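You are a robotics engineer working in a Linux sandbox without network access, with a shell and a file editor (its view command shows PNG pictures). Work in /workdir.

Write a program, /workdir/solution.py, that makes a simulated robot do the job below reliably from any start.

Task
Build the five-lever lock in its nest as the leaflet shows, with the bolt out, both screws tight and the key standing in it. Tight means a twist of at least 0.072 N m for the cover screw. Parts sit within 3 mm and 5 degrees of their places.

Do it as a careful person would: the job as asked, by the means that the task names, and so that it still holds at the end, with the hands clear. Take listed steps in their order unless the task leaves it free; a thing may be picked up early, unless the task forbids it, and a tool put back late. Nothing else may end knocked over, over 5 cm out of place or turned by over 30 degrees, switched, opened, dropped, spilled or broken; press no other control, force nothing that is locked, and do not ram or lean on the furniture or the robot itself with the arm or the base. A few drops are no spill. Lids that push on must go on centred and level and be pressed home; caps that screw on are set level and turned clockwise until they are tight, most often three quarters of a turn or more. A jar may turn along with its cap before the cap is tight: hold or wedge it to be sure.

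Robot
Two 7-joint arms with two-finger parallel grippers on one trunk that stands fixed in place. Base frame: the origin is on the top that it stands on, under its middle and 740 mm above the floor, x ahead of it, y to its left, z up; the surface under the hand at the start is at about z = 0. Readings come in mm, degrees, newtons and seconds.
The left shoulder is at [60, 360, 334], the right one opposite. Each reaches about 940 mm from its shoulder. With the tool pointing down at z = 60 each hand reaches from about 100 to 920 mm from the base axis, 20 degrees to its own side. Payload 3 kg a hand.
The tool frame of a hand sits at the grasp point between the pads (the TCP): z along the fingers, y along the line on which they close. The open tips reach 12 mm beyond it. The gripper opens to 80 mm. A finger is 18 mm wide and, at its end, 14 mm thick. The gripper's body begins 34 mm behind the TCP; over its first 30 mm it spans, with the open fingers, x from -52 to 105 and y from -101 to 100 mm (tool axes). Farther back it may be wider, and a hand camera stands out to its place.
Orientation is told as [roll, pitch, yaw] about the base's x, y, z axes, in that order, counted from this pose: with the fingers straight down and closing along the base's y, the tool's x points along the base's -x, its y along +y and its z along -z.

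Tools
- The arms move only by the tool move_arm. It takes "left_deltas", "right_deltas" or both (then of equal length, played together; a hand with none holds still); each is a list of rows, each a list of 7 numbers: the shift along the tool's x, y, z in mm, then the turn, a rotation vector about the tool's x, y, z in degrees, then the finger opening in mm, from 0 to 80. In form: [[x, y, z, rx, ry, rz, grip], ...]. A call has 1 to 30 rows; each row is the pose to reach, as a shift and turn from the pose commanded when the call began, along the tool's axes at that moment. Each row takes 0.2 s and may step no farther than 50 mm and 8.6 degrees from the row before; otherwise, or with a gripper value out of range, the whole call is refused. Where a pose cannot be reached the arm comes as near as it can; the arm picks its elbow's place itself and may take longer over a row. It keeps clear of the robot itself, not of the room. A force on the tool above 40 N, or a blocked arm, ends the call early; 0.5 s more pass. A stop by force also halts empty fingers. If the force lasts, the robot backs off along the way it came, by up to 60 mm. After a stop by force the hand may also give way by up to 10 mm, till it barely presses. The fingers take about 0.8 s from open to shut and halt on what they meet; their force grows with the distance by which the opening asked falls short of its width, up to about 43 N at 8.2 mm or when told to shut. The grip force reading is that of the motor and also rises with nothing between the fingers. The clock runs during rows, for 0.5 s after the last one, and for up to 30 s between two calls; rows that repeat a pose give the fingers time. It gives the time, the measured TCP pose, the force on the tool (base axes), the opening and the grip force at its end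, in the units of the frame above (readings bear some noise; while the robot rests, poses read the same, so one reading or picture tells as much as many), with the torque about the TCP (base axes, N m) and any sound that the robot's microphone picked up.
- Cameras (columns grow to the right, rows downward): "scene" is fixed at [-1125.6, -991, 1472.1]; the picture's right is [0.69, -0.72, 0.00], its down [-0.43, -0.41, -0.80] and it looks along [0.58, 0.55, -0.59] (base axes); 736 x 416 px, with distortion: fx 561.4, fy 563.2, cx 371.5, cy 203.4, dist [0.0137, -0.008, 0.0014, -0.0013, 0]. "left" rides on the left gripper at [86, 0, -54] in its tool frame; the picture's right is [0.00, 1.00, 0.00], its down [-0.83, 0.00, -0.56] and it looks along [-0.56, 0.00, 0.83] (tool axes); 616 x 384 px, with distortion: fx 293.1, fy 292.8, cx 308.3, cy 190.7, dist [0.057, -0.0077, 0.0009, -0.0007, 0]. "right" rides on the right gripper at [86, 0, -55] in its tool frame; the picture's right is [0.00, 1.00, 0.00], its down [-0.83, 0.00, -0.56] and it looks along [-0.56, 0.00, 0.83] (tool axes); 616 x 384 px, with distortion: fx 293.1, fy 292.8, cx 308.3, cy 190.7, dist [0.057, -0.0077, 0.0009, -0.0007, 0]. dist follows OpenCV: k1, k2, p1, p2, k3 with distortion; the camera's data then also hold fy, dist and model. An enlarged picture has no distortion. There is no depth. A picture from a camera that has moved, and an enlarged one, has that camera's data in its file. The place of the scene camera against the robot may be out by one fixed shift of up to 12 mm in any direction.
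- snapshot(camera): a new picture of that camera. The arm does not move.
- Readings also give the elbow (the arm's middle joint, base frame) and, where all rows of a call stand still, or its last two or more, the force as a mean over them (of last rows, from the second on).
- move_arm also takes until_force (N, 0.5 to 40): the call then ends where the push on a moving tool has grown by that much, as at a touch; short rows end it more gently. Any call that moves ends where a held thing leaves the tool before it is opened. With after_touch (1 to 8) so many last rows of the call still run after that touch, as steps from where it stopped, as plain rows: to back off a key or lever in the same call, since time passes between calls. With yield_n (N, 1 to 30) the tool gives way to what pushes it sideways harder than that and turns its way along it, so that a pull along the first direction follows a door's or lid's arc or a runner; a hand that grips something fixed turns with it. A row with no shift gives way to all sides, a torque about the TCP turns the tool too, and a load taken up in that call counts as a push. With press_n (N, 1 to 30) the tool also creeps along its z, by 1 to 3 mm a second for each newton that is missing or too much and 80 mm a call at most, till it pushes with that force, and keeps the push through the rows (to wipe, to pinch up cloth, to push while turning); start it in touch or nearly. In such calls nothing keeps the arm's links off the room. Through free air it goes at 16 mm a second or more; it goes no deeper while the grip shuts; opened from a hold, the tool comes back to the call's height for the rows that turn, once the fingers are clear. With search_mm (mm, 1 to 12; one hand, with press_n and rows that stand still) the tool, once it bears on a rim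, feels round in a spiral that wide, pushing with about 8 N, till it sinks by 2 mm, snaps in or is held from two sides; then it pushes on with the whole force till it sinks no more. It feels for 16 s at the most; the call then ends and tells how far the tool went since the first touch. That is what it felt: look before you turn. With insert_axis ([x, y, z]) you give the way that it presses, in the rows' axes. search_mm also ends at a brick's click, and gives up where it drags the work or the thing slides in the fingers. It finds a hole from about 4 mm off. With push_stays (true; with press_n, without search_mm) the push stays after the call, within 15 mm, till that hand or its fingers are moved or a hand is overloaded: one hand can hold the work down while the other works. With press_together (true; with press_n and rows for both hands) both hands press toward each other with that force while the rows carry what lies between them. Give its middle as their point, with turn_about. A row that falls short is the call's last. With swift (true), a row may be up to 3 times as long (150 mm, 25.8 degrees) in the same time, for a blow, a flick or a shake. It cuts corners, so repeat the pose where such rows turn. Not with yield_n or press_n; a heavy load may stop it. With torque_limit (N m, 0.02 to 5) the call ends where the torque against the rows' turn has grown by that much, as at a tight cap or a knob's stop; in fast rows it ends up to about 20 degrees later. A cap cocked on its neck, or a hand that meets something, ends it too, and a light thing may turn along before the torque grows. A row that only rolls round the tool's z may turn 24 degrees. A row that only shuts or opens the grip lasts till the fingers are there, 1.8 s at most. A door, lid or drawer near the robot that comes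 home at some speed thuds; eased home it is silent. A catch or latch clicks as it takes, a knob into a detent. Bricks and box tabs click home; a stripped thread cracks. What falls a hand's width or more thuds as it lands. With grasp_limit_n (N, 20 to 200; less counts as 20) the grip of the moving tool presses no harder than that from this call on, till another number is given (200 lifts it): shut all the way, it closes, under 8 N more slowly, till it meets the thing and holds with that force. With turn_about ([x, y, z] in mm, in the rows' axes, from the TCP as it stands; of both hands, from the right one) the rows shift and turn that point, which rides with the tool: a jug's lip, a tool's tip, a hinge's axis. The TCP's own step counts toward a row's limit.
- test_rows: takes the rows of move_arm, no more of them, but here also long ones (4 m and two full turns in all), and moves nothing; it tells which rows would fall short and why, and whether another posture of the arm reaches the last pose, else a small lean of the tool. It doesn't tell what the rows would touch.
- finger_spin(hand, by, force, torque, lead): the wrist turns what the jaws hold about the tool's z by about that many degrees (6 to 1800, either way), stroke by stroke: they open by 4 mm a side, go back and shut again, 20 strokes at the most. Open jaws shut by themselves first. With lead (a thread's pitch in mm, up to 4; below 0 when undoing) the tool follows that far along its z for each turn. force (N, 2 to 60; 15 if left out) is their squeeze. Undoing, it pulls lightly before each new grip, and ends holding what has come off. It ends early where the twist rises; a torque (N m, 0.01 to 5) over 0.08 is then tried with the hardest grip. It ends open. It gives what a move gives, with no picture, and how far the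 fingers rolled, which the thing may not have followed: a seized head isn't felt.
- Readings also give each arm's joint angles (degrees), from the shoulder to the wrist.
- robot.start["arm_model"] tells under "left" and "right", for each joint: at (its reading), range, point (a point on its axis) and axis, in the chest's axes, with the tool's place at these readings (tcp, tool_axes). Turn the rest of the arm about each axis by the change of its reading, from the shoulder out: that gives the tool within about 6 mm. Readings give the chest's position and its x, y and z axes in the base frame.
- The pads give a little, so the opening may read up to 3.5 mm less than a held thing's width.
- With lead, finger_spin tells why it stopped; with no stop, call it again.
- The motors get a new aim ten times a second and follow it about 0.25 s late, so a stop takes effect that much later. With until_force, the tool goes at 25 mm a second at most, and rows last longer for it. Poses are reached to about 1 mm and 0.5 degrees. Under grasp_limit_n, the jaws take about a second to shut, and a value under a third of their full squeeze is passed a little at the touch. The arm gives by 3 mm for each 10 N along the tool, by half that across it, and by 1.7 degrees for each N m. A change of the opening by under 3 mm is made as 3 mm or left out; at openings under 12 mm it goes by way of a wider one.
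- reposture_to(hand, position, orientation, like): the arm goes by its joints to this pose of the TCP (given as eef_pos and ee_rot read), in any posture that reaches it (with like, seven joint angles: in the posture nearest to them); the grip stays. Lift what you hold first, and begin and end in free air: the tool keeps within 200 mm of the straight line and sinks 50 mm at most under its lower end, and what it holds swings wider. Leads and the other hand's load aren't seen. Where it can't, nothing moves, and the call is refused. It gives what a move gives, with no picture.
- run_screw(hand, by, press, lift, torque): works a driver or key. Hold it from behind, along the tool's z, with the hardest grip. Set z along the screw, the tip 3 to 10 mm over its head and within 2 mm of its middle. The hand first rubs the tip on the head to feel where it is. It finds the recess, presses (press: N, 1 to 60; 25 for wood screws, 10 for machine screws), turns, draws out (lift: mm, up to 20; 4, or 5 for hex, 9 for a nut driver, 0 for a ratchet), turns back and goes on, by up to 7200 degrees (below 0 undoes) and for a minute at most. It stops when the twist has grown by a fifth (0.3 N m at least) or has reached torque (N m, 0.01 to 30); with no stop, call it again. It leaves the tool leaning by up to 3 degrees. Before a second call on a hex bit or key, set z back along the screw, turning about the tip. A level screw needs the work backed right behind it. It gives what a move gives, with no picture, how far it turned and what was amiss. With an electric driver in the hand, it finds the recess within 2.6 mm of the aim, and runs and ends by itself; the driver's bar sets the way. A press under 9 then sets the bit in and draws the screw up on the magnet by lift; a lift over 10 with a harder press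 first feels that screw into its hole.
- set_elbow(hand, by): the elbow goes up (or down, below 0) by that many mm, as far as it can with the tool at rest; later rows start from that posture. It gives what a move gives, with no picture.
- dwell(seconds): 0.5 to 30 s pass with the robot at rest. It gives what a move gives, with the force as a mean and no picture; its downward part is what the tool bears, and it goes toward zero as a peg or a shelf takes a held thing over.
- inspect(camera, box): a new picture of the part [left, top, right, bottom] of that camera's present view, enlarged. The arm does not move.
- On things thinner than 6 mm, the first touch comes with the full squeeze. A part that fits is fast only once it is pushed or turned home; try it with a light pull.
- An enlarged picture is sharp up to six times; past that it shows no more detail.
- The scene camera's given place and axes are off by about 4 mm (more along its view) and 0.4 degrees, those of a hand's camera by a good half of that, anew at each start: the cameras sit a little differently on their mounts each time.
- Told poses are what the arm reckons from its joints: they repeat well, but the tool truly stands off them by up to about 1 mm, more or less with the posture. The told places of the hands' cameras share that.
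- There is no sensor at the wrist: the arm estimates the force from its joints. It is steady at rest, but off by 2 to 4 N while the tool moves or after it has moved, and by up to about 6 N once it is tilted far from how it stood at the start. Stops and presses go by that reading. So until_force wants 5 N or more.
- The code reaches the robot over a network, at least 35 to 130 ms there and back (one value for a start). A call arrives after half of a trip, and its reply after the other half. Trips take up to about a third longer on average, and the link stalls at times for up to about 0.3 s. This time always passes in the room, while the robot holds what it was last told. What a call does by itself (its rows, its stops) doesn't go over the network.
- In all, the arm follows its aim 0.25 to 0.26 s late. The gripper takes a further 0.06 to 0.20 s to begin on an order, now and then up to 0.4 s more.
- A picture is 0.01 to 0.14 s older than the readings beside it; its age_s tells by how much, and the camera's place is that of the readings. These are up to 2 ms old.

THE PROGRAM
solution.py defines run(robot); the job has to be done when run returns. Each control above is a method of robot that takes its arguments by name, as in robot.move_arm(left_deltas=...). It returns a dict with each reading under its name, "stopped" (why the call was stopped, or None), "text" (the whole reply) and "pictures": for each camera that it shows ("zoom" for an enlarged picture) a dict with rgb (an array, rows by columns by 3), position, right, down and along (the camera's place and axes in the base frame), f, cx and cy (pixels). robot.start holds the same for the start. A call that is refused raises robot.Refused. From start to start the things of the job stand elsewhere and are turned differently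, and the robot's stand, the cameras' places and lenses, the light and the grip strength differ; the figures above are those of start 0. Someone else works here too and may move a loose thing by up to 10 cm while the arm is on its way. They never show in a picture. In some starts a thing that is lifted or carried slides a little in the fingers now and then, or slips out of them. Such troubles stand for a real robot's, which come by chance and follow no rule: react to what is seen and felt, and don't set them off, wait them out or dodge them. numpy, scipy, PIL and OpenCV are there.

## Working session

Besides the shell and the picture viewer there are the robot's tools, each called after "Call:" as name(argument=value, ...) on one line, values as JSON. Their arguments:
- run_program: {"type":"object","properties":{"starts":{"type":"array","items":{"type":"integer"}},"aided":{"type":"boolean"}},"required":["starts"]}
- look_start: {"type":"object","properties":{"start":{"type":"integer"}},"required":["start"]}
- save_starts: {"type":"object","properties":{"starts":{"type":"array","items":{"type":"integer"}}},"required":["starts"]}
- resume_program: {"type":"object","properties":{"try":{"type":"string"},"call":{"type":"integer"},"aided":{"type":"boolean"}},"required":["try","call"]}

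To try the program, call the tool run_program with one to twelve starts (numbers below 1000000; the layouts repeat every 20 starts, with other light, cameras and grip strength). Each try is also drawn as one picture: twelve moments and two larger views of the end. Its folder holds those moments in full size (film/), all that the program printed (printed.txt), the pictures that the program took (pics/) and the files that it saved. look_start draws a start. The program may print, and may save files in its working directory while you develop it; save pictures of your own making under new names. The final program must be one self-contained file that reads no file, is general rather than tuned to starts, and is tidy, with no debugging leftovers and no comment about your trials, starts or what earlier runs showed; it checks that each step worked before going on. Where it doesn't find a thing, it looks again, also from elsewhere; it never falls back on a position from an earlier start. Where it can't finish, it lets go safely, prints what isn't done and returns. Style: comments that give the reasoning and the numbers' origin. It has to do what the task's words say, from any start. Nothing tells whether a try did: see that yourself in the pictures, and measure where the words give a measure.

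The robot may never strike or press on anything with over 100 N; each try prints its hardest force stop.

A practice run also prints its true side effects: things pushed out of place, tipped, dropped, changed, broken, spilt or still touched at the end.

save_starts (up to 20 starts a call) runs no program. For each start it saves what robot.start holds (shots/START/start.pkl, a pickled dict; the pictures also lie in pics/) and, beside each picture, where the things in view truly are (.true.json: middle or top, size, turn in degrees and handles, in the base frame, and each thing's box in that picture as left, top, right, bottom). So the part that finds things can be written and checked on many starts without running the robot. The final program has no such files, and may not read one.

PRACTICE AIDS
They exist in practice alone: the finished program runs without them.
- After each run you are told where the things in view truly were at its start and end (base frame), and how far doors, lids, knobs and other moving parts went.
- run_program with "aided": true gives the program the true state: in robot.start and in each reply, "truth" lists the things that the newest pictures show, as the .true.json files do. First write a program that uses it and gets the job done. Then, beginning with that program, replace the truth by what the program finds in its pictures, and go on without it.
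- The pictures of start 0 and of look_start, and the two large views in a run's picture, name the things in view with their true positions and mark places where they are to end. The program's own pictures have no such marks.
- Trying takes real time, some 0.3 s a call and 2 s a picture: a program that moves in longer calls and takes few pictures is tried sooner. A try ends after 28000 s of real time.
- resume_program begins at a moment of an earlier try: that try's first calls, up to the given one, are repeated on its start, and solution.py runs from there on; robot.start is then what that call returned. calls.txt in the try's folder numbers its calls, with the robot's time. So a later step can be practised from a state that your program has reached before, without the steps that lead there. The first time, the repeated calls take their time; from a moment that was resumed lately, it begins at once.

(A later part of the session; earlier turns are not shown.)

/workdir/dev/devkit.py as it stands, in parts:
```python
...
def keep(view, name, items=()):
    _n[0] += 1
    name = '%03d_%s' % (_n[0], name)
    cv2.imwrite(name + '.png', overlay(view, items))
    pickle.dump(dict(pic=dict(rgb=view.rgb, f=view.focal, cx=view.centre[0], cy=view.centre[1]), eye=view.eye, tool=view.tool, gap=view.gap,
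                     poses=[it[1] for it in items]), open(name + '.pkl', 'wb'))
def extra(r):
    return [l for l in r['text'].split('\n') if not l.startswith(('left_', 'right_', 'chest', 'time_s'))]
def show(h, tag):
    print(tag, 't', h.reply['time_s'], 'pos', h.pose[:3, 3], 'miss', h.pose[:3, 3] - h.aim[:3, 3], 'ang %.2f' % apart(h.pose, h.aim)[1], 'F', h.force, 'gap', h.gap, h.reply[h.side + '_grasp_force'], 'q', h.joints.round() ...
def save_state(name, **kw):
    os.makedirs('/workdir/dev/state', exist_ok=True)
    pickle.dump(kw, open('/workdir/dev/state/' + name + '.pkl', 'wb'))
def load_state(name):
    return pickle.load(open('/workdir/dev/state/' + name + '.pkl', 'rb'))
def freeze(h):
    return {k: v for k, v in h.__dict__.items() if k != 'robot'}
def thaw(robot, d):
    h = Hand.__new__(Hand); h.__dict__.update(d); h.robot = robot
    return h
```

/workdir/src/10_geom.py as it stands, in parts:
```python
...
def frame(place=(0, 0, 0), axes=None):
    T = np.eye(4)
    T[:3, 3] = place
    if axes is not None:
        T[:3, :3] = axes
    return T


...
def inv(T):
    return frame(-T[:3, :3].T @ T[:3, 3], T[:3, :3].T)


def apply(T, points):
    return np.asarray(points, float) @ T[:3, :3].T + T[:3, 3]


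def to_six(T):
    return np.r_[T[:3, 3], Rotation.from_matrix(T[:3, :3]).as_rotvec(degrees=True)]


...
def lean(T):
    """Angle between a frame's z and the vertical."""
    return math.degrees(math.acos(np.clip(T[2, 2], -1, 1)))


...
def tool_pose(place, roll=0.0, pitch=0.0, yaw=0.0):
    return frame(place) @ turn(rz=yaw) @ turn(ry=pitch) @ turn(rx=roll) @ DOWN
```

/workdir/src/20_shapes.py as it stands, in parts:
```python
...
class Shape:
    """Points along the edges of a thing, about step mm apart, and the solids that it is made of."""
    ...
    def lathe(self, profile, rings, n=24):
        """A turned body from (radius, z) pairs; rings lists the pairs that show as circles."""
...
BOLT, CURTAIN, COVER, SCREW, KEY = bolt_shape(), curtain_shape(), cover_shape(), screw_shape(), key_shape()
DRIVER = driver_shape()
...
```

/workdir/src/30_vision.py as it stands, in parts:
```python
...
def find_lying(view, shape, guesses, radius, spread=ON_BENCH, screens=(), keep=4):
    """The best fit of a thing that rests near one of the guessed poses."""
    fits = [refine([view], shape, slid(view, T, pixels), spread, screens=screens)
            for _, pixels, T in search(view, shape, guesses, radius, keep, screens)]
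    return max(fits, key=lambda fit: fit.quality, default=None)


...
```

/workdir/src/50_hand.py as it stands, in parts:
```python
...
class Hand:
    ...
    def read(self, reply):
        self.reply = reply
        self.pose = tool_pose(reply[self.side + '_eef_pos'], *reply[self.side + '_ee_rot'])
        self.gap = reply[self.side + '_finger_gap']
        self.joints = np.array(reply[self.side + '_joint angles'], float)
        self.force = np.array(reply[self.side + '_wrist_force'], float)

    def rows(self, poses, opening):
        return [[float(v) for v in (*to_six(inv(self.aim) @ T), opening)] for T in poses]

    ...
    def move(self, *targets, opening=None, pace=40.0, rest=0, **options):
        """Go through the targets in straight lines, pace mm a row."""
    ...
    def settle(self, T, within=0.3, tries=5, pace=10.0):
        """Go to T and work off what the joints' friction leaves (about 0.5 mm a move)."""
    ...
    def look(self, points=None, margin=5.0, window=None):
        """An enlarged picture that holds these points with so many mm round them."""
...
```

```bash
cd /workdir; cat src/30_vision.py src/50_hand.py
```

```text
# ----------------------------------------------------------------------------------------------
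# Seeing: fit an edge model to pictures
# ----------------------------------------------------------------------------------------------

def told_camera(picture):
    axes = np.array([picture['right'], picture['down'], picture['along']], float).T
    return frame(picture['position'], Rotation.from_matrix(axes).as_matrix())


class View:
    """An undistorted picture with the pose of its camera (eye) and the things that block its sight."""

    def __init__(self, picture, eye, screens=()):
        self.rgb = picture['rgb']
        self.image = cv2.GaussianBlur(self.rgb.astype(np.float32), (0, 0), 0.6)
        self.eye, self.screens = eye, list(screens)
        self.focal, self.centre = picture['f'], np.array([picture['cx'], picture['cy']], float)
        self.size = np.array(self.rgb.shape[1::-1])

    def project(self, points):
        Q = apply(inv(self.eye), points)
        return self.centre + self.focal * Q[..., :2] / np.maximum(Q[..., 2:], 1)

    def inside(self, pixels, margin=3):
        return (pixels > margin).all(-1) & (pixels < self.size - 1 - margin).all(-1)

    def colours(self, pixels):
        pixels = pixels.astype(np.float32)
        return cv2.remap(self.image, pixels[..., 0], pixels[..., 1], cv2.INTER_LINEAR, borderMode=cv2.BORDER_REPLICATE)

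    def scale(self, points):
        """Pixels per mm at these points."""
        return self.focal / np.linalg.norm(points - self.eye[:3, 3], axis=-1)

    def screened(self, points, screens=()):
        hidden = np.zeros(len(points), bool)
        for shape, T in [*self.screens, *screens]:
            hidden |= shape.hides(apply(inv(T), points), apply(inv(T), self.eye[:3, 3]), -0.05)
        return hidden

    def visible(self, shape, T, screens=()):
        """Indices of the edge points that should show."""
        eye = apply(inv(T), self.eye[:3, 3])
        sight = eye - shape.points
        sight /= np.linalg.norm(sight, axis=1)[:, None]
        in_outline = np.einsum('nij,nj->ni', shape.faces, sight).prod(1) <= 0
        end_on = np.abs((shape.along * sight).sum(1)) > 0.97
        k = np.flatnonzero(in_outline & ~end_on & self.inside(self.project(apply(T, shape.points))))
        k = k[~shape.hides(shape.points[k], eye, 0.15)]
        return k[~self.screened(apply(T, shape.points[k]), screens)]

    def tangents(self, shape, T, k):
        pixels = self.project(apply(T, shape.points[k]))
        step = self.project(apply(T, shape.points[k] + 0.1 * shape.along[k])) - pixels
        return pixels, step / np.linalg.norm(step, axis=1)[:, None]

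    def edges(self, shape, T, k, reach):
        """The best picture edge within reach mm across each point: its pixel, normal and a weight of 0 to 1."""
        pixels, tangent = self.tangents(shape, T, k)
        normal = np.c_[-tangent[:, 1], tangent[:, 0]]
        scale = np.median(self.scale(apply(T, shape.points[k])))
        r = max(reach * scale, 1.5)
        s = np.arange(-int(r + 5), int(r + 5) + 1)
        across = pixels[:, None] + s[None, :, None] * normal[:, None]
        spread = 0.3 * min(shape.step * scale, 10)
        profile = np.mean([self.colours(across + a * spread * tangent[:, None]) for a in (-1, -0.5, 0, 0.5, 1)], 0)
        slope = np.linalg.norm(gaussian_filter1d(profile, 0.9, axis=1, order=1), axis=2)
        peak = (slope > np.roll(slope, 1, 1)) & (slope >= np.roll(slope, -1, 1)) & (np.abs(s) <= r)
        # Near edges count for more, and strong ones only a little more, so that highlights don't win.
        j = (peak * np.minimum(slope, 3 + 0.25 * slope) * np.exp(-(s / r) ** 2)).argmax(1)
        i = np.arange(len(k))
        a, b, c = slope[i, j - 1], slope[i, j], slope[i, (j + 1) % len(s)]
        offset = s[j] + np.clip(0.5 * (a - c) / np.minimum(a - 2 * b + c, -1e-6), -0.5, 0.5)
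        grain = max(0.5, 1.5 * np.percentile(slope, 30))
        weight = peak[i, j] * np.clip((b - grain) / (2 * grain), 0, 1)
        return pixels + offset[:, None] * normal, normal, weight

    def agreement(self, shape, T, screens=()):
        """For each point that should show, how well an edge of its direction lies there (0 to 1)."""
        k = self.visible(shape, T, screens)
        if len(k) < 5:
            return np.zeros(0)
        pixels, tangent = self.tangents(shape, T, k)
        found, normal, weight = self.edges(shape, T, k, 0.35)
        across = np.linalg.norm(self.colours((found + normal)[None]) - self.colours((found - normal)[None]), axis=2)[0]
        along = np.linalg.norm(self.colours((found + tangent)[None]) - self.colours((found - tangent)[None]), axis=2)[0]
        return weight * (across > 1.5 * along)


class Fit:
    """A pose found in pictures, with the share of the expected edges that were there."""

    def __init__(self, pose, views, shape, screens=()):
        agree = np.concatenate([view.agreement(shape, pose, screens) for view in views])
        self.pose, self.count = pose, len(agree)
        self.quality = agree.sum() / (len(agree) + 10)


def refine(views, shape, guess, spread, reaches=(2.0, 1.2, 0.8, 0.5, 0.35, 0.3), screens=(), about=None):
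    """Move the guess till the shape's edges lie on those of the pictures.

    spread tells how far it is likely to be off (mm and degrees), along and about the axes of the
    frame `about`; by default those of the base, at the shape's origin.
    """
    about = frame(guess[:3, 3]) if about is None else about
    rest = inv(about) @ guess
    prior = np.diag(1 / np.square(np.asarray(spread, float)))
    x = np.zeros(6)
    for reach in reaches:
        T = about @ from_six(x) @ rest
        nudged = [about @ from_six(x + 0.01 * e) @ rest for e in np.eye(6)]
        H, g = prior.copy(), -prior @ x
        for view in views:
            k = view.visible(shape, T, screens)
            if len(k) < 5:
                continue
            found, normal, weight = view.edges(shape, T, k, reach)
            scale = view.scale(apply(T, shape.points[k]))
            misses = [((view.project(apply(U, shape.points[k])) - found) * normal).sum(1) / scale for U in [T] + nudged]
            J = (np.array(misses[1:]) - misses[0]).T / 0.01
            # Neighbouring points share their errors, so each counts as good to 0.3 mm only.
            weight = weight / (1 + (misses[0] / (0.5 * reach)) ** 2) ** 2 / 0.3 ** 2
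            H += J.T @ (weight[:, None] * J)
            g -= J.T @ (weight * misses[0])
        x += np.linalg.solve(H, g)
    return Fit(about @ from_six(x) @ rest, views, shape, screens)


def search(view, shape, guesses, radius, keep=4, screens=(), cell=0.5):
    """Slide each guessed pose up to radius mm across the picture; return the best (score, pixel shift, guess).

    The score compares edge directions only, so it depends on neither light nor colour.
    """
    zoom = min(1.0, 1 / (cell * view.scale(guesses[0][:3, 3])))
    image = cv2.GaussianBlur(cv2.resize(view.image, None, fx=zoom, fy=zoom, interpolation=cv2.INTER_AREA), (0, 0), 0.7)
    gx, gy = cv2.Sobel(image, -1, 1, 0) / 8, cv2.Sobel(image, -1, 0, 1) / 8
    energy = (gx * gx + gy * gy).sum(2)
    field = ((gx * gx - gy * gy).sum(2) + 2j * (gx * gy).sum(2)) / (energy + 6 + 4 * np.median(energy))
    r = int(math.ceil(radius * view.scale(guesses[0][:3, 3]) * zoom))
    field = cv2.GaussianBlur(np.dstack([field.real, field.imag]).astype(np.float32), (0, 0), 0.8)
    field = np.pad(field, ((r + 1, r + 1), (r + 1, r + 1), (0, 0)))
    windows = np.lib.stride_tricks.sliding_window_view(field, (2 * r + 1, 2 * r + 1), (0, 1))
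    results = []
    for T in guesses:
        k = view.visible(shape, T, screens)
        if len(k) < 12:
            continue
        k = k[::1 + len(k) // 160]
        pixels, t = view.tangents(shape, T, k)
        u, v = np.round((pixels + 0.5) * zoom + 0.5).astype(int).T
        wanted = -np.c_[t[:, 0] ** 2 - t[:, 1] ** 2, 2 * t[:, 0] * t[:, 1]].astype(np.float32)
        score = np.tensordot(wanted, windows[v, u], 2) / (len(k) + 10)
        dv, du = np.unravel_index(score.argmax(), score.shape)
        results.append((score[dv, du], (np.array([du, dv]) - r) / zoom, T))
    return sorted(results, key=lambda result: -result[0])[:keep]


def slid(view, T, pixels, normal=(0, 0, 1)):
    """The pose T, slid in the plane with that normal till it shows shifted by so many pixels."""
    eye = view.eye[:3, 3]
    ray = view.eye[:3, :3] @ np.r_[(view.project(T[:3, 3]) + pixels - view.centre) / view.focal, 1]
    return frame(eye + ray * ((T[:3, 3] - eye) @ normal) / (ray @ normal), T[:3, :3])


ON_BENCH = (3, 3, 0.7, 0.25, 0.25, 5)  # the arm's own error leaves the bench's height and tilt a little open


def find_lying(view, shape, guesses, radius, spread=ON_BENCH, screens=(), keep=4):
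    """The best fit of a thing that rests near one of the guessed poses."""
    fits = [refine([view], shape, slid(view, T, pixels), spread, screens=screens)
            for _, pixels, T in search(view, shape, guesses, radius, keep, screens)]
    return max(fits, key=lambda fit: fit.quality, default=None)


def spun(T, angles):
    return [frame(T[:3, 3]) @ turn(rz=a) @ frame(axes=T[:3, :3]) for a in angles]


# ----------------------------------------------------------------------------------------------
# One hand: moving, gripping and looking
# ----------------------------------------------------------------------------------------------

class Trouble(Exception):
    """A step did not work."""


class Hand:
    def __init__(self, robot, side):
        self.robot, self.side = robot, side
        self.read(robot.start)
        self.aim = self.pose  # the commanded pose, which rows count from
        self.opening = 80.0
        self.told_mount = inv(self.pose) @ told_camera(robot.start['pictures'][side])
        self.mount = self.told_mount
        picture = robot.start['pictures'][side]
        self.focal, self.centre = picture['f'], np.array([picture['cx'], picture['cy']])
        self.picture_size = np.array(picture['rgb'].shape[1::-1])

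    def read(self, reply):
        self.reply = reply
        self.pose = tool_pose(reply[self.side + '_eef_pos'], *reply[self.side + '_ee_rot'])
        self.gap = reply[self.side + '_finger_gap']
        self.joints = np.array(reply[self.side + '_joint angles'], float)
        self.force = np.array(reply[self.side + '_wrist_force'], float)

    def rows(self, poses, opening):
        return [[float(v) for v in (*to_six(inv(self.aim) @ T), opening)] for T in poses]

    def play(self, poses, opening=None, **options):
        """Run rows through these poses, 20 a call so that no call turns the tool by 180 degrees."""
        if opening is not None:
            self.opening = float(np.clip(opening, 0, 80))
        for i in range(0, len(poses), 20):
            part = poses[i:i + 20]
            self.read(self.robot.move_arm(**{self.side + '_deltas': self.rows(part, self.opening)}, **options))
            self.aim = part[-1]
            off, angle = apart(self.aim, self.pose)
            if self.reply['stopped'] or off > 8 or angle > 3:
                self.aim = self.pose
                return False
        return True

    def move(self, *targets, opening=None, pace=40.0, rest=0, **options):
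        """Go through the targets in straight lines, pace mm a row."""
        poses, last = [], self.aim
        for T in targets:
            distance, angle = apart(last, T)
            n = max(1, math.ceil(distance / pace), math.ceil(angle / 8))
            poses += [between(last, T, (i + 1) / n) for i in range(n)]
            last = T
        return self.play(poses + [last] * rest, opening, **options)

    def grip(self, opening, **options):
        self.play([self.aim] * 3, opening, **options)

    def settle(self, T, within=0.3, tries=5, pace=10.0):
        """Go to T and work off what the joints' friction leaves (about 0.5 mm a move)."""
        self.move(T, pace=pace)
        for _ in range(tries):
            miss = T[:3, 3] - self.pose[:3, 3]
            if np.hypot(*miss[:2]) <= within and abs(miss[2]) <= 0.6:
                break
            self.move(shift(*(0.7 * miss)) @ self.aim)

    def look(self, points=None, margin=5.0, window=None):
        """An enlarged picture that holds these points with so many mm round them."""
        if window is None:
            Q = apply(inv(self.pose @ self.mount), points)
            depth = np.maximum(Q[:, 2:], 20)
            pixels, pad = self.centre + self.focal * Q[:, :2] / depth, self.focal * margin / depth
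            window = (pixels - pad).min(0), (pixels + pad).max(0)
        lo, hi = np.clip(window[0], 0, self.picture_size), np.clip(window[1], 0, self.picture_size)
        size = self.picture_size * np.clip(((hi - lo) / self.picture_size).max(), 1 / 6, 1)
        lo = np.clip((lo + hi - size) / 2, 0, self.picture_size - size)
        reply = self.robot.inspect(camera=self.side, box=[int(v) for v in (*lo, *(lo + size))])
        picture = reply['pictures']['zoom']
        tool = told_camera(picture) @ inv(self.told_mount)
        view = View(picture, tool @ self.mount, [(jaws_shape(self.gap), tool)])
        view.tool, view.gap = tool, self.gap
        return view

    def calibrate(self):
        """Find where the camera truly sits (up to 4 mm and 0.3 degrees off) from its view of the open pads."""
        views = [self.look([apply(self.pose, (2, side * 46, 3))], 21) for side in (-1, 1)]
        pads = copy.copy(jaws_shape(self.gap))
        pads.solids = []
        for view in views:
            view.eye, view.screens = self.told_mount, []
        pixels = np.mean([search(view, pads, [np.eye(4)], 8, cell=0.3)[0][1] for view in views], 0)
        fit = refine(views, pads, slid(views[0], np.eye(4), pixels, self.told_mount[:3, 2]),
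                     (3, 3, 3, 0.25, 0.25, 0.25), (2.5, 1.5, 1.0, 0.6, 0.4, 0.3, 0.2), about=frame(self.told_mount[:3, 3]))
        self.mount = inv(fit.pose) @ self.told_mount
        return fit.quality > 0.6
```

```bash
cd /workdir; cat dev/mk.sh dev/devkit.py dev/xlib.py dev/e7.py dev/lib.py dev/mont.py dev/heads.py
```

```text
#!/bin/bash
cd /workdir; cat src/[1-5]*.py dev/devkit.py "$@" > solution.py; python3 -m py_compile solution.py

# ---- development helpers (never part of the final program)
import pickle, os, time
np.set_printoptions(precision=2, suppress=True, linewidth=170)
_n = [0]
def overlay(view, items, S=1):
    im = cv2.resize(view.rgb[..., ::-1], None, fx=S, fy=S, interpolation=cv2.INTER_CUBIC)
    for it in items:
        shape, T = it[:2]; col = it[2] if len(it) > 2 else (0, 255, 0)
        k = view.visible(shape, T, it[3] if len(it) > 3 else ())
        for u, v in view.project(apply(T, shape.points[k])):
            cv2.circle(im, (int(round(((u + .5) * S - .5) * 16)), int(round(((v + .5) * S - .5) * 16))), 11, col, -1, cv2.LINE_AA, 4)
    return im
def keep(view, name, items=()):
    _n[0] += 1
    name = '%03d_%s' % (_n[0], name)
    cv2.imwrite(name + '.png', overlay(view, items))
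    pickle.dump(dict(pic=dict(rgb=view.rgb, f=view.focal, cx=view.centre[0], cy=view.centre[1]), eye=view.eye, tool=view.tool, gap=view.gap,
                     poses=[it[1] for it in items]), open(name + '.pkl', 'wb'))
def extra(r):
    return [l for l in r['text'].split('\n') if not l.startswith(('left_', 'right_', 'chest', 'time_s'))]
def show(h, tag):
    print(tag, 't', h.reply['time_s'], 'pos', h.pose[:3, 3], 'miss', h.pose[:3, 3] - h.aim[:3, 3], 'ang %.2f' % apart(h.pose, h.aim)[1], 'F', h.force, 'gap', h.gap, h.reply[h.side + '_grasp_force'], 'q', h.joints.round().astype(int), h.reply['stopped'], extra(h.reply))
def save_state(name, **kw):
    os.makedirs('/workdir/dev/state', exist_ok=True)
    pickle.dump(kw, open('/workdir/dev/state/' + name + '.pkl', 'wb'))
def load_state(name):
    return pickle.load(open('/workdir/dev/state/' + name + '.pkl', 'rb'))
def freeze(h):
    return {k: v for k, v in h.__dict__.items() if k != 'robot'}
def thaw(robot, d):
    h = Hand.__new__(Hand); h.__dict__.update(d); h.robot = robot
    return h

PAD = np.array([(-8.8, -5.7), (-8.8, 8.4), (-6.9, 11.3), (0, 12), (6.9, 11.3), (8.8, 8.4), (8.8, -5.7)])
def grasp(x, y, floor, top, yaw, pitch=0.0):
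    """Tool pose whose pads reach down to floor, with their part under top centred on (x, y)."""
    T = tool_pose((0, 0, 0), pitch=pitch)
    g = np.mgrid[-8.8:8.8:23j, -5.7:11.5:23j].reshape(2, -1).T
    P = apply(T, np.c_[g[:, 0], 0 * g[:, 0], g[:, 1]])
    low = apply(T, np.c_[PAD[:, 0], 0 * PAD[:, 0], PAD[:, 1]])[:, 2].min()
    mid = P[P[:, 2] - low < top - floor, 0].mean()
    return shift(x, y, floor - low) @ turn(rz=yaw) @ shift(x=-mid) @ T

def over(h, T, z=140, **kw):
    a = raised(h.aim, max(0, z - h.aim[2, 3])); b = raised(T, max(0, z - T[2, 3]))
    ok = h.move(a, b, T, **kw)
    if not ok: show(h, 'OVER FAILED')
    return ok

def spot(h, shape, T, radius=10, angles=(0,), screens=(), name=None, spread=ON_BENCH, margin=None):
    view = h.look(apply(T, shape.points), radius if margin is None else margin)
    fit = find_lying(view, shape, spun(T, angles), radius, screens=screens, spread=spread)
    print(' spot', name, to_six(fit.pose), 'q %.2f n %d' % (fit.quality, fit.count))
    keep(view, name, [(shape, fit.pose)])
    return fit.pose

def in_hand(h, shape, held, name, spread=(1, 1, 1, 2, 2, 2), about=None):
    view = h.look(apply(h.pose @ held, shape.points), 5)
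    fit = refine([view], shape, view.tool @ held, spread, about=view.tool if about is None else view.tool @ about)
    new = inv(view.tool) @ fit.pose
    print(' held', name, 'change (tool axes)', to_six(new @ inv(held)), 'q %.2f n %d' % (fit.quality, fit.count))
    keep(view, name, [(shape, fit.pose)])
    return new

def run(robot):
    st = load_state('stand3'); R = thaw(robot, st['R']); L = thaw(robot, st['L']); case = st['case']; cover = st['cover']
    D = shift(577, -107, 6) @ turn(rz=90) @ turn(ry=87)
    L.move(tool_pose((350, 330, 380)))
    def side(D, s=142):
        p = apply(D, (0, 0, s)); z = D[:3, 2]
        return frame(p) @ tool_pose((0, 0, 0), pitch=-3, yaw=math.degrees(math.atan2(z[1], z[0]))) @ shift(z=-3.3)
    R.move(raised(R.aim, 60), opening=60)
    over(R, raised(side(D), 70), z=130); show(R, 'hover')
    D = spot(R, DRIVER, D, 8, (-3, 0, 3), name='driver', spread=(3, 3, 1, .5, .5, 5))
    R.settle(raised(side(D), 25), within=0.6); R.settle(side(D), within=0.6); show(R, 'down')
    R.grip(0, grasp_limit_n=200); show(R, 'grip')
    held = inv(R.pose) @ D
    R.move(raised(R.aim, 120)); show(R, 'up')
    held = in_hand(R, DRIVER, held, 'lifted', (1, 1, 1, .1, 2, 2))
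    print('held', to_six(held))
    for tilt in (0, 20, 45):
        TR = tool_pose((350, 40, 240), pitch=-90 + tilt, yaw=90)
        print(tilt, extra(robot.test_rows(right_deltas=R.rows([tool_pose((400, 0, 200), yaw=90), TR], 0))))
    TR = tool_pose((350, 40, 240), pitch=-70, yaw=90)
    R.move(tool_pose((400, 0, 200), yaw=90), TR); R.settle(TR, within=1); show(R, 'present')
    D = R.pose @ held
    def rear(D, s=186):
        z = -D[:3, 2]; y = np.cross(z, (0, 1, 0)); y /= np.linalg.norm(y)
        return frame(apply(D, (0, 0, s)), np.c_[np.cross(y, z), y, z]) @ shift(z=-3.3)
    L.move(rear(D) @ shift(z=-55), opening=60); show(L, 'behind')
    view = L.look(apply(D, DRIVER.points), 8)
    view.screens.append((jaws_shape(R.gap), R.pose))
    s, px, T = search(view, DRIVER, [D], 6)[0]
    f = refine([view], DRIVER, D, (2, 2, 2, 1, 1, 1), (4, 3, 2, 1.2, .8, .5), about=frame(apply(D, (0, 0, 142)))); keep(view, 'seen', [(DRIVER, f.pose)])
    print('seen', to_six(inv(D) @ f.pose), f.quality); D = f.pose
    L.settle(rear(D) @ shift(z=-30), within=0.7); L.settle(rear(D), within=0.5); show(L, 'at')
    L.grip(0, grasp_limit_n=200); show(L, 'grip')
    hl = inv(L.pose) @ D
    R.grip(60); R.move(R.aim @ shift(z=-70)); show(R, 'released')
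    hl = in_hand(L, DRIVER, hl, 'axial', (1, 1, 1, 2, 2, .1)); print('tip in left', hl[:3, 3], hl[:3, 2])
    save_state('driver3', R=freeze(R), L=freeze(L), case=case, cover=cover, hl=hl, held=held)
import sys,glob,pickle,os,time,json
for f in sorted(glob.glob('/workdir/src/[123]*.py')): exec(compile(open(f).read(),f,'exec'))
def loadp(f): return pickle.load(open(f,'rb'))
def overlay(view, items, S=2):
    im=cv2.resize(view.rgb[...,::-1],None,fx=S,fy=S,interpolation=cv2.INTER_CUBIC)
    for it in items:
        shape,T=it[:2]; col=it[2] if len(it)>2 else (0,255,0)
        k=view.visible(shape,T, it[3] if len(it)>3 else ())
        for u,v in view.project(apply(T,shape.points[k])):
            cv2.circle(im,(int(round(((u+.5)*S-.5)*16)),int(round(((v+.5)*S-.5)*16))),14,col,-1,cv2.LINE_AA,4)
    return im
def stack(ims, cols, out):
    h=max(i.shape[0] for i in ims); w=max(i.shape[1] for i in ims); rows=(len(ims)+cols-1)//cols
    W=np.zeros((rows*h,cols*w,3),np.uint8)
    for k,i in enumerate(ims): W[k//cols*h:k//cols*h+i.shape[0],k%cols*w:k%cols*w+i.shape[1]]=i
    cv2.imwrite(out,W)
np.set_printoptions(precision=2,suppress=True,linewidth=160)
import sys, cv2, numpy as np
# usage: mont.py out cols [rot] files...
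out, cols = sys.argv[1], int(sys.argv[2]); fs = sys.argv[3:]
rot = fs[0] == 'rot'
if rot: fs = fs[1:]
ims = [cv2.imread(f) for f in fs]
h = max(i.shape[0] for i in ims); w = max(i.shape[1] for i in ims)
rows = (len(ims) + cols - 1) // cols
W = np.zeros((rows * h, cols * w, 3), np.uint8)
for k, (i, f) in enumerate(zip(ims, fs)):
    if rot: i = np.ascontiguousarray(i[::-1, ::-1])
    cv2.putText(i, f.split('/')[-1][:-4], (4, 14), 0, 0.5, (0, 255, 255), 1)
    W[k // cols * h:k // cols * h + i.shape[0], k % cols * w:k % cols * w + i.shape[1]] = i
cv2.imwrite(out, W)
import cv2,glob,numpy as np,sys
ims=[]
for f in sorted(glob.glob(sys.argv[1]+'/0*.png')):
    i=cv2.imread(f)[60:330,170:450].copy(); cv2.putText(i,f.split('/')[-1],(4,14),0,.5,(0,255,255)); ims.append(i)
ims+=[0*ims[0]]*(-len(ims)%5)
cv2.imwrite('/tmp/a.png',np.vstack([np.hstack(ims[k:k+5]) for k in range(0,len(ims),5)]))
```

```bash
cd /workdir; cat dev/e5.py dev/e4.py dev/e2.py; ls runs/024_start3; cat runs/024_start3/printed.txt | tail -30
```

```text
def run(robot):
    st = load_state('screw3'); R = thaw(robot, st['R']); L = thaw(robot, st['L']); case = st['case']; held = st['held']
    a = held[:3, 2]; pitch = -math.degrees(math.atan2(-a[0], -a[2])); print('pitch', pitch)
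    def tool_for(tip, yaw=0):
        O = tool_pose((0, 0, 0), pitch=pitch, yaw=yaw)
        return frame(tip - apply(O @ held, (0, 0, -12))) @ O
    cover = case @ shift(z=BOSS_TOP)
    hole = apply(cover, (47, 31, 2.4))
    over(R, tool_for(hole + (0, 0, 35)), z=110); show(R, 'above')
    view = R.look(apply(cover, COVER.points), 5)
    f = refine([view], COVER, cover, (1, 1, .5, .3, .3, .5), screens=[(SCREW, view.tool @ held)]); keep(view, 'cover', [(COVER, f.pose)])
    print('cover in case', to_six(inv(case) @ f.pose), f.quality); cover = f.pose
    hole = apply(cover, (47, 31, 2.4))
    R.settle(tool_for(hole + (0, 0, 2.5)), within=0.4); show(R, 'above')
    view = R.look([hole], 14); keep(view, 'hole', [(COVER, cover), (SCREW, view.tool @ held, (0, 0, 255))])
    print('tip', apply(inv(cover) @ R.pose @ held, (0, 0, -12)))
    R.move(raised(R.aim, -9), pace=1.5, until_force=5); show(R, 'in')
    print('tip', apply(inv(cover) @ R.pose @ held, (0, 0, -12)))
    view = R.look([hole], 14); keep(view, 'hole', [(COVER, cover), (SCREW, view.tool @ held, (0, 0, 255))])
    R.grip(18); show(R, 'open')
    view = R.look([hole], 14); keep(view, 'released', [])
    R.move(raised(R.aim, 25), pace=8)
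    R.move(tool_pose(hole + (0, 0, 40)))
    view = R.look([hole + (0, 0, 5)], 14)
    S = frame(hole + (0, 0, 8))
    f = find_lying(view, SCREW, [S], 3, spread=(1, 1, 1.5, 4, 4, .1)); keep(view, 'standing', [(SCREW, f.pose)])
    print('screw', to_six(inv(cover) @ f.pose), lean(f.pose), f.quality)
    save_state('stand3', R=freeze(R), L=freeze(L), case=case, cover=cover, S=f.pose)

def run(robot):
    st = load_state('cover3'); R = thaw(robot, st['R']); L = thaw(robot, st['L']); case = st['case']
    lying = shift(292, -64, 4.5) @ turn(ry=77)
    over(R, tool_pose((310, -64, 70)))
    view = R.look([lying[:3, 3]], 22)
    fit = find_lying(view, SCREW, spun(lying, range(0, 360, 8)), 8, keep=8)
    print(to_six(fit.pose), fit.quality); keep(view, 'screw', [(SCREW, fit.pose)])
    S = fit.pose
    def grasp_of(S):
        z = S[:3, 2]; yaw = math.degrees(math.atan2(z[1], z[0]))
        return frame(apply(S, (0, 0, 1.5))) @ tool_pose((0, 0, 0), pitch=50, yaw=yaw) @ shift(5.8, 0, -8.8), yaw
    G, yaw = grasp_of(S); print('yaw', yaw)
    print(extra(robot.test_rows(right_deltas=R.rows([raised(G, 60), G], 80))))
    over(R, raised(G, 20), z=100, opening=22); show(R, 'hover')
    S = spot(R, SCREW, S, 3, name='screw', margin=8)
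    G, yaw = grasp_of(S)
    R.settle(raised(G, 4), within=0.4); R.move(raised(R.aim, -4), pace=2); show(R, 'down')
    held = inv(R.pose) @ S; print('head in tool', apply(held, (0, 0, 1.5)), 'axis', held[:3, 2])
    R.grip(0, grasp_limit_n=20); show(R, 'grip')
    held = in_hand(R, SCREW, held, 'gripped', (1, 1, 1, 4, 4, 4), about=held); print('head in tool', apply(held, (0, 0, 1.5)), 'axis', held[:3, 2])
    R.move(raised(R.aim, 40), pace=15); show(R, 'up')
    held = in_hand(R, SCREW, held, 'lifted', (1, 1, 1, 4, 4, 4), about=held); print('head in tool', apply(held, (0, 0, 1.5)), 'axis', held[:3, 2])
    save_state('screw3', R=freeze(R), L=freeze(L), case=case, held=held)

def run(robot):
    R = Hand(robot, 'right'); L = Hand(robot, 'left')
    for h in (L, R): h.calibrate()
    case = shift(303, 98, 0) @ turn(rz=-90)
    over(R, tool_pose((335, 98, 110)))
    case = spot(R, OPEN_CASE, case, 8, name='case')
    cover = shift(172, -69, 0) @ turn(rz=-131)
    G = grasp(1, -23, 3.6, 14.3, 90)
    over(R, raised(cover @ G, 25), opening=40)
    cover = spot(R, COVER, cover, 10, (-3, 0, 3), name='cover')
    R.settle(cover @ G, within=0.6)
    R.grip(0)
    held = inv(R.pose) @ cover
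    R.move(raised(R.aim, 40), pace=15)
    held = in_hand(R, COVER, held, 'lifted')
    goal = case @ shift(z=BOSS_TOP)
    over(R, raised(goal @ inv(held), 12), z=100)
    def rel(tag):
        print(tag, 't', R.reply['time_s'], 'rel', to_six(inv(goal) @ R.pose @ held), 'F', R.force, R.reply['stopped'], extra(R.reply)[1:] if R.reply['stopped'] is None else '')
    for mode in ('search', 'spiral'):
      for dx, dy, da in ((0, 0, 0), (1.5, 0, 0), (-1.2, 1.2, 0), (0.5, -1.5, 0.7)):
        print(mode, dx, dy, da)
        T = goal @ shift(dx, dy) @ turn(rz=da) @ inv(held)
        R.settle(raised(T, 5), within=0.5); rel(' above')
        R.move(raised(R.aim, -7), pace=1.5, until_force=6); rel(' touch')
        if (inv(goal) @ R.pose @ held)[2, 3] > 0.8:
            if mode == 'search':
                R.play([R.aim] * 5, press_n=8, search_mm=3); R.aim = R.pose
            else:
                A = R.aim
                R.play([shift(*(a * np.array([np.cos(k * 0.9), np.sin(k * 0.9), 0]))) @ A for k, a in enumerate(np.r_[np.linspace(0.5, 2.2, 14), np.linspace(2.2, 0, 6)])], press_n=6); R.aim = R.pose
            rel(' searched')
        R.move(raised(R.aim, 15), pace=5)
        held = in_hand(R, COVER, held, 'again')
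    R.settle(raised(goal @ inv(held), 5), within=0.4); rel(' above')
    R.move(raised(R.aim, -7), pace=1.5, until_force=6); rel(' touch')
    R.play([R.aim] * 5, press_n=8, search_mm=3); R.aim = R.pose; rel(' searched')
    R.grip(35); R.move(raised(R.aim, 40)); show(R, 'free')
    view = R.look(apply(case, CLOSED_CASE.points), 5)
    keep(view, 'done', [])
    save_state('cover3', R=freeze(R), L=freeze(L), case=case)
001_driver.pkl
001_driver.png
002_lifted.pkl
002_lifted.png
003_seen.pkl
003_seen.png
004_axial.pkl
004_axial.png
calls.txt
film
film.png
pics
printed.txt
solution.py
hover t 131.9 pos [576.2  34.4  87.7] miss [-0.8  -0.23  0.97] ang 0.51 F [-0.6 -0.6 -0.2] gap 60.3 0.0 q [ 32  36   5 105  -2  37 -53] None ["right joints allow a turn about the tool's z of: [200.0, -190.0]"]
 spot driver [ 576.15 -106.39    6.64  -66.84   67.08   70.56] q 0.80 n 253
down t 137.8 pos [576.5  34.8  17.2] miss [-0.34 -1.02 -0.11] ang 0.54 F [-1.6  0.8  0.6] gap 60.3 0.2 q [ 32  45   5 103  -2  31 -52] None ["right joints allow a turn about the tool's z of: [200.0, -190.0]"]
grip t 139.3 pos [576.5  35.3  17.4] miss [-0.34 -0.52  0.09] ang 0.51 F [-2.7 -0.4  0.9] gap 32.0 28.5 q [ 33  45   5 103  -2  31 -52] None ["right joints allow a turn about the tool's z of: [200.0, -190.0]"]
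up t 140.5 pos [575.7  35.  137.1] miss [-1.14 -0.82 -0.21] ang 0.52 F [ 0.3 -0.3 -0.2] gap 31.9 29.4 q [ 31  31   6 106  -2  42 -52] None ["right joints allow a turn about the tool's z of: [200.0, -190.0]"]
 held lifted change (tool axes) [ 0.77 -0.28 -1.21  0.   -1.05 -0.55] q 0.82 n 169
held [142.68  -2.03   5.95  -0.5  -91.65  -0.5 ]
0 ['every row is in reach']
20 ['every row is in reach']
45 ['every row is in reach']
present t 144.9 pos [349.6  40.1 240.1] miss [-0.4  0.1  0.1] ang 0.41 F [ 0.5 -0.9 -2. ] gap 31.9 28.6 q [  38   -5    5  151  117   50 -148] None ["right joints allow a turn about the tool's z of: [260.0, -60.0]"]
behind t 148.0 pos [349.2  74.2 335.8] miss [ 0.15 -0.26  0.18] ang 0.09 F [ 0.8 -0.8 -1.9] gap 59.9 0.2 q [ 47 -32  -6 153  14  46 -58] None ["left joints allow a turn about the tool's z of: [210.0, -210.0]"]
seen [ 3.33 -0.3   1.66 -0.36  0.17  0.22] 0.7655874
at t 150.7 pos [348.5  60.7 283.3] miss [-0.19 -0.29 -0.55] ang 0.12 F [ 0.2  0.  -1.2] gap 59.9 0.1 q [ 49 -25  -6 156  17  36 -60] None ["left joints allow a turn about the tool's z of: [200.0, -210.0]"]
grip t 152.2 pos [348.5  61.2 284.3] miss [-0.19  0.21  0.45] ang 0.41 F [-2.1  1.5  0.7] gap 26.8 28.5 q [ 49 -26  -6 156  17  36 -60] None ["left joints allow a turn about the tool's z of: [200.0, -210.0]"]
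released t 154.5 pos [349.1 -25.7 264.3] miss [-0.9   0.08  0.36] ang 0.31 F [ 0.4  1.1 -0.6] gap 59.8 0.1 q [  37  -16   -2  159  106   53 -142] None ["right joints allow a turn about the tool's z of: [260.0, -60.0]"]
 held axial change (tool axes) [ 0.09 -0.16  0.67 -0.25 -0.08 -0.  ] q 0.79 n 270
tip in left [ -0.28   0.82 190.46] [ 0. -0. -1.]
```

View /workdir/start0/pics/000_scene.png

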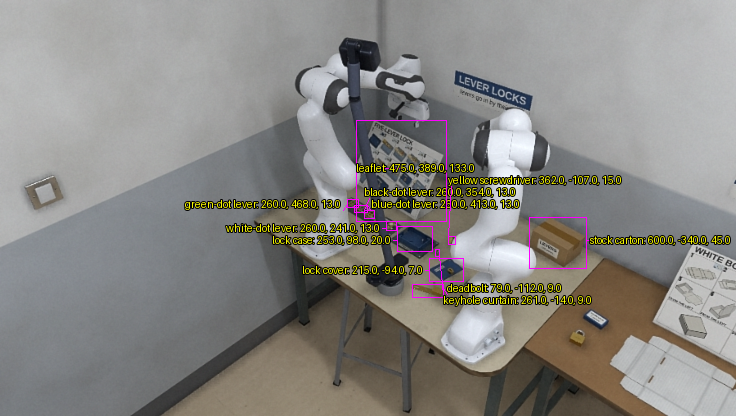

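```bash
cd /workdir; cat > dev/e8.py <<'EOF'

def head_shape():
    s = Shape(0.5); s.lathe([(4.6, 0), (4.6, 3.0), (3.4, 4.2)], [0, 1, 2]); return s
HEAD = head_shape()
def run(robot):
    st = load_state('driver3'); R = thaw(robot, st['R']); L = thaw(robot, st['L']); case = st['case']; cover = st['cover']; hl = st['hl']
    R.move(tool_pose((380, -200, 300), yaw=45), tool_pose((400, -300, 300))); show(R, 'away')
    hole = apply(cover, (47, 31, 2.4)); print('hole', hole)
    def tool_for(tip, yaw):
        O = tool_pose((0, 0, 0), yaw=yaw)
        return frame(tip - apply(O, hl[:3, 3])) @ O
    T = tool_for(hole + (0, 0, 30), 45)
    print(extra(robot.test_rows(left_deltas=L.rows([T], 0))))
    L.move(T); L.settle(T); show(L, 'above')
    view = L.look([hole, hole + (0, 0, 40)], 25)
    S = frame(hole + (0, 0, 5))
    f = find_lying(view, HEAD, [S], 3, spread=(1, 1, 1.5, 2, 2, .1)); keep(view, 'standing', [(HEAD, f.pose), (DRIVER, view.tool @ hl), (COVER, cover)])
    print('screw', to_six(inv(cover) @ f.pose), f.quality)
    T = tool_for(hole + (0, 0, 5 + 4.2 + 5), 45); L.settle(T); show(L, 'ready')
    view = L.look([hole, hole + (0, 0, 20)], 15); keep(view, 'ready', [(DRIVER, view.tool @ hl)])
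    for i in range(4):
        r = robot.run_screw(hand='left', by=3600, press=10, lift=4, torque=0.25); L.read(r); L.aim = L.pose; show(L, 'screw')
        print('tip', apply(inv(cover) @ L.pose, hl[:3, 3]), 'lean', 180 - lean(L.pose), [k for k in r if not k.startswith(('left', 'right'))])
        view = L.look([hole, hole + (0, 0, 20)], 15); keep(view, 'after', [(DRIVER, view.tool @ hl)])
        if r['stopped']: break
    save_state('screwed3', R=freeze(R), L=freeze(L), case=case, cover=cover, hl=hl)
EOF
dev/mk.sh dev/xlib.py dev/e8.py
```

```text
(no output)
```

Call:
resume_program(try="024_start3", call=120)

```text
start 3: the program ran to its end; ended at 206 s after 14 calls; force stops 0; side effects: ll driver is still touched; picture: runs/025_start3/film.png
truly, at the start (base frame, mm): deadbolt middle [382.0, -194.0, 9.0], turned -128.0 degrees; red-dot lever middle [310.0, 298.0, 13.0], turned 2.0 degrees; green-dot lever middle [310.0, 468.0, 13.0], turned -3.0 degrees; white-dot lever middle [310.0, 241.0, 13.0], turned 1.0 degrees; blue-dot lever middle [310.0, 413.0, 13.0], turned -1.0 degrees; black-dot lever middle [310.0, 354.0, 13.0], turned 3.0 degrees; keyhole curtain middle [323.0, -31.0, 9.0], turned -118.0 degrees; lock cover middle [172.0, -69.0, 7.0], turned -131.0 degrees; lever key middle [266.0, -273.0, 41.0], turned -90.0 degrees; cover screw middle [205.0, 99.0, 4.0], turned -148.0 degrees; cover screw middle [292.0, -64.0, 4.0], turned 162.0 degrees; leaflet middle [536.0, 337.0, 133.0], turned -87.0 degrees; yellow screwdriver middle [577.0, -5.0, 15.0], turned -90.0 degrees; stock carton middle [650.0, -340.0, 45.0], turned -95.0 degrees; lock case middle [303.0, 98.0, 20.0], turned -90.0 degrees
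truly, at the end (base frame, mm): deadbolt middle [382.0, -194.0, 9.0], turned -128.0 degrees; keyhole curtain middle [323.0, -31.0, 9.0], turned -118.0 degrees; lock cover middle [301.0, 97.0, 40.0], turned -89.0 degrees; lever key middle [266.0, -273.0, 41.0], turned -90.0 degrees; cover screw middle [205.0, 99.0, 4.0], turned -148.0 degrees; cover screw middle [334.0, 51.0, 33.0], turned 78.0 degrees; yellow screwdriver middle [317.0, 46.0, 133.0], turned 165.0 degrees; lock case middle [303.0, 98.0, 20.0], turned -90.0 degrees; stock carton middle [650.0, -340.0, 45.0], turned -95.0 degrees; leaflet middle [536.0, 337.0, 133.0], turned -87.0 degrees; key packet middle [413.0, -625.0, 9.0], turned -96.0 degrees; brass padlock middle [303.0, -618.0, 9.0], turned -82.0 degrees
away t 158.6 pos [ 398.7 -299.8  301.2] miss [-1.3  0.2  1.2] ang 0.14 F [-1.2  1.9 -0.1] gap 59.8 0.0 q [-16 -38  25 156  17  61  -4] None ["right joints allow a turn about the tool's z of: [160.0, -270.0]"]
hole [334.01  50.34  33.14]
['every row is in reach']
above t 163.3 pos [334.6  49.5 253.5] miss [ 0.21 -0.07 -0.1 ] ang 0.20 F [ 0.2  0.2 -1.8] gap 24.5 29.4 q [ 16 -20  33 149  14  48  83] None ["left joints allow a turn about the tool's z of: [310.0, -70.0]"]
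screw [46.5  29.94  7.18 -0.57  1.04 90.32] 0.53259945
ready t 168.1 pos [334.2  49.2 238.5] miss [-0.1  -0.41  0.21] ang 0.20 F [-1.2 -0.4 -1.1] gap 24.5 28.8 q [ 15 -18  34 150  14  46  83] None ["left joints allow a turn about the tool's z of: [310.0, -70.0]"]
screw t 205.8 pos [326.1  44.2 222.3] miss [0. 0. 0.] ang 0.00 F [-0.8 -0.2  2.5] gap 24.5 29.0 q [  42  -13    8  151    0   43 -132] the bit has left its recess ['turned: 452.0', 'stopped: the bit has left its recess']
tip [48.44 25.65  1.23] lean 1.8787794388223915 ['stopped', 'text', 'time_s', 'chest position', 'chest axes', 'turned', 'pictures']
```

```bash
cd /workdir; python3 dev/mont.py /tmp/a.png 2 runs/025_start3/0*.png; tail -8 runs/025_start3/calls.txt
```

```text
127 165.1 s move_arm
128 165.8 s move_arm
129 166.6 s move_arm
130 167.3 s move_arm
131 168.1 s move_arm
132 168.2 s inspect
133 205.8 s run_screw
134 205.9 s inspect
```

View /tmp/a.png

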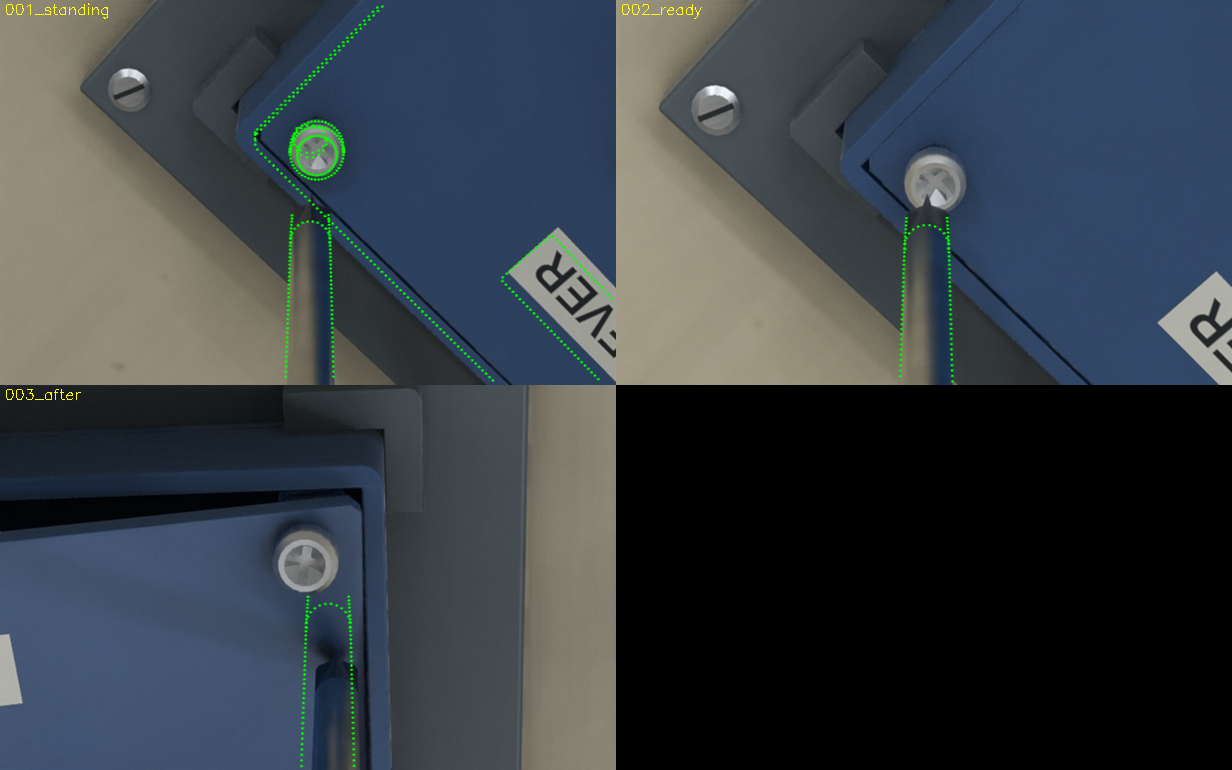

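```bash
cd /workdir; tail -18 runs/017_start3/calls.txt; cut -c1-260 runs/017_start3/printed.txt | tail; for r in 018 019 020 021 022 023; do echo == $r; cut -c1-200 runs/${r}_start3/printed.txt | tail -6; done
```

```text
92 124.2 s move_arm
93 125.6 s move_arm
94 125.7 s inspect
95 125.7 s inspect
96 126.9 s move_arm
97 127.7 s move_arm
98 127.7 s inspect
99 128.9 s move_arm
100 185.8 s finger_spin
101 185.8 s inspect
102 244.1 s finger_spin
103 244.2 s inspect
104 292.2 s finger_spin
105 292.3 s inspect
106 359.0 s finger_spin
107 359.0 s inspect
108 359.8 s move_arm
109 359.9 s inspect
spun t 244.1 pos [333.8  50.8  46.9] miss [0. 0. 0.] ang 0.00 F [-0.7 -0.2 -0.2] gap 14.6 0.0 q [ 62  24  -5 136   6  21  56] None ['fingers rolled: 900.0', 'strokes: 6']
[0.09, -0.08, 0.06]
head [ 0.01 -0.04  1.58] 0.8529332389138752 0.8469429
spun t 292.2 pos [335.   51.   46.3] miss [0. 0. 0.] ang 0.00 F [-2.1  0.6 -1.2] gap 14.6 0.1 q [ 63  24  -6 136   7  22  54] the twist at the wrist rose to the torque asked for ['fingers rolled: 506.0', 'strokes: 5', 'stopped: the twist at the wrist rose to t
[-0.03, -0.28, -0.05]
head [ 0.02 -0.03  0.47] 1.144433806460045 0.8342282
spun t 359.0 pos [335.2  51.3  46.1] miss [0. 0. 0.] ang 0.00 F [-1.9 -0.2  0.5] gap 14.8 0.0 q [ 42  25  12 135 -12  23  19] None ['fingers rolled: 673.0', 'strokes: 8']
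[0.06, -0.25, -0.02]
head [0.06 0.01 0.64] 0.3706382600279648 0.81803113
head [-0.03  0.07  0.88] 1.5789921296209244 0.8734803
== 018
 [ -0.2   -1.7   -4.1   -6.    -7.8  -11.9  -15.7  -23.8  -31.9  -39.9  -55.7  -71.9  -89.8 ]
 [ -0.01  -0.09  -0.02  -0.03  -0.04   0.06  -0.06  -0.07   0.08   0.06  -0.03  -0.07  -0.01]]
tighten
[[-80.   -64.   -48.   -32.   -24.   -16.    -8.     0.     8.    16.    24.    32.    40.    48.    56.    64.    72.    80.  ]
 [-80.1  -63.8  -47.9  -32.1  -23.9  -16.2   -7.9    0.     8.    16.    23.9   31.9   40.2   48.1   56.1   64.2   72.2   80.3 ]
 [ -0.05  -0.01   0.     0.1    0.07   0.05  -0.01  -0.09  -0.11  -0.04   0.03  -0.09   0.04  -0.01  -0.01   0.06  -0.07  -0.13]]
== 019
tighten 0.07 ((12, 0.01, True), [])
tighten 0.1 ((5, 0.01, True), [])
tighten 0.13 ((43, 0.03, True), [])
tighten 0.16 ((45, -0.08, True), [])
tighten 0.2 ((60, 0.0, False), [])
tighten 0.3 ((60, 0.06, False), [])
== 020
0.14 dt 18.0 45.8 ['fingers rolled: 150.0', 'strokes: 2']
0.17 dt 16.7 45.9 ['fingers rolled: 150.0', 'strokes: 2']
0.2 dt 16.4 46.5 ['fingers rolled: 150.0', 'strokes: 2']
0.3 dt 15.9 46.0 ['fingers rolled: 150.0', 'strokes: 2']
False [(0.12, 1), (0.14, 0), (0.12, 1), (0.14, 0), (0.12, 0), (0.1, 1), (0.12, 0), (0.1, 0), (0.08, 1), (0.1, 1), (0.12, 1), (0.14, 0), (0.12, 0), (0.1, 1)]
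True [(0.12, 1), (0.14, 1), (0.16, 1), (0.18, 0), (0.16, 1), (0.18, 0), (0.16, 0), (0.14, 0), (0.12, 0), (0.1, 1), (0.12, 1), (0.14, 1), (0.16, 0), (0.14, 0)]
== 021
2 [ 0.02 -0.38  0.12] [-5.8  0.1  0.6] 16.7
3 [ 0.12 -0.28  0.12] [-8.9 -3.   2.1] 16.7
4 [ 0.12 -0.28  0.12] [-9.3 -0.1  1.2] 16.7
5 [ 0.22 -0.28  0.32] [-11.9  -1.6   2.2] 16.7
6 [ 0.22 -0.28  0.32] [-14.3  -2.8   3. ] 16.7
7 [ 0.22 -0.28  0.32] [-16.9  -1.6   3.2] 16.7
== 022
swift 1.6 -0.06 46.2 7.7 ["right hand out of reach, approached as far as the arm can: row 5 (row 5: the arm would meet the robot's body; short by 0.0 mm and 16.0 degrees)"]
swift 1.5 0.01 45.3 7.7 ["right hand out of reach, approached as far as the arm can: row 5 (row 5: the arm would meet the robot's body; short by 0.0 mm and 17.0 degrees)"]
row 1 steps farther than a row can; nothing moved
row 1 steps farther than a row can; nothing moved
False [(0.14, 0), (0.12, 0), (0.1, 1), (0.12, 1), (0.14, 0), (0.12, 1), (0.14, 0), (0.12, 0), (0.1, 0), (0.08, 1), (0.1, 0), (0.08, 0)]
True [(0.14, 0), (0.12, 1), (0.14, 1), (0.16, 1), (0.18, 0), (0.16, 1), (0.18, 0), (0.16, 1), (0.18, 0), (0.16, 0), (0.14, 1), (0.16, 1)]
== 023
OVER FAILED t 373.7 pos [575.3 122.9 110.1] miss [0. 0. 0.] ang 0.00 F [-3.1 -0.5 -1.2] gap 79.9 0.1 q [ 55  44 -14  88  12  50 119] None ['right hand out of reach, approached as far as the arm can: r
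```

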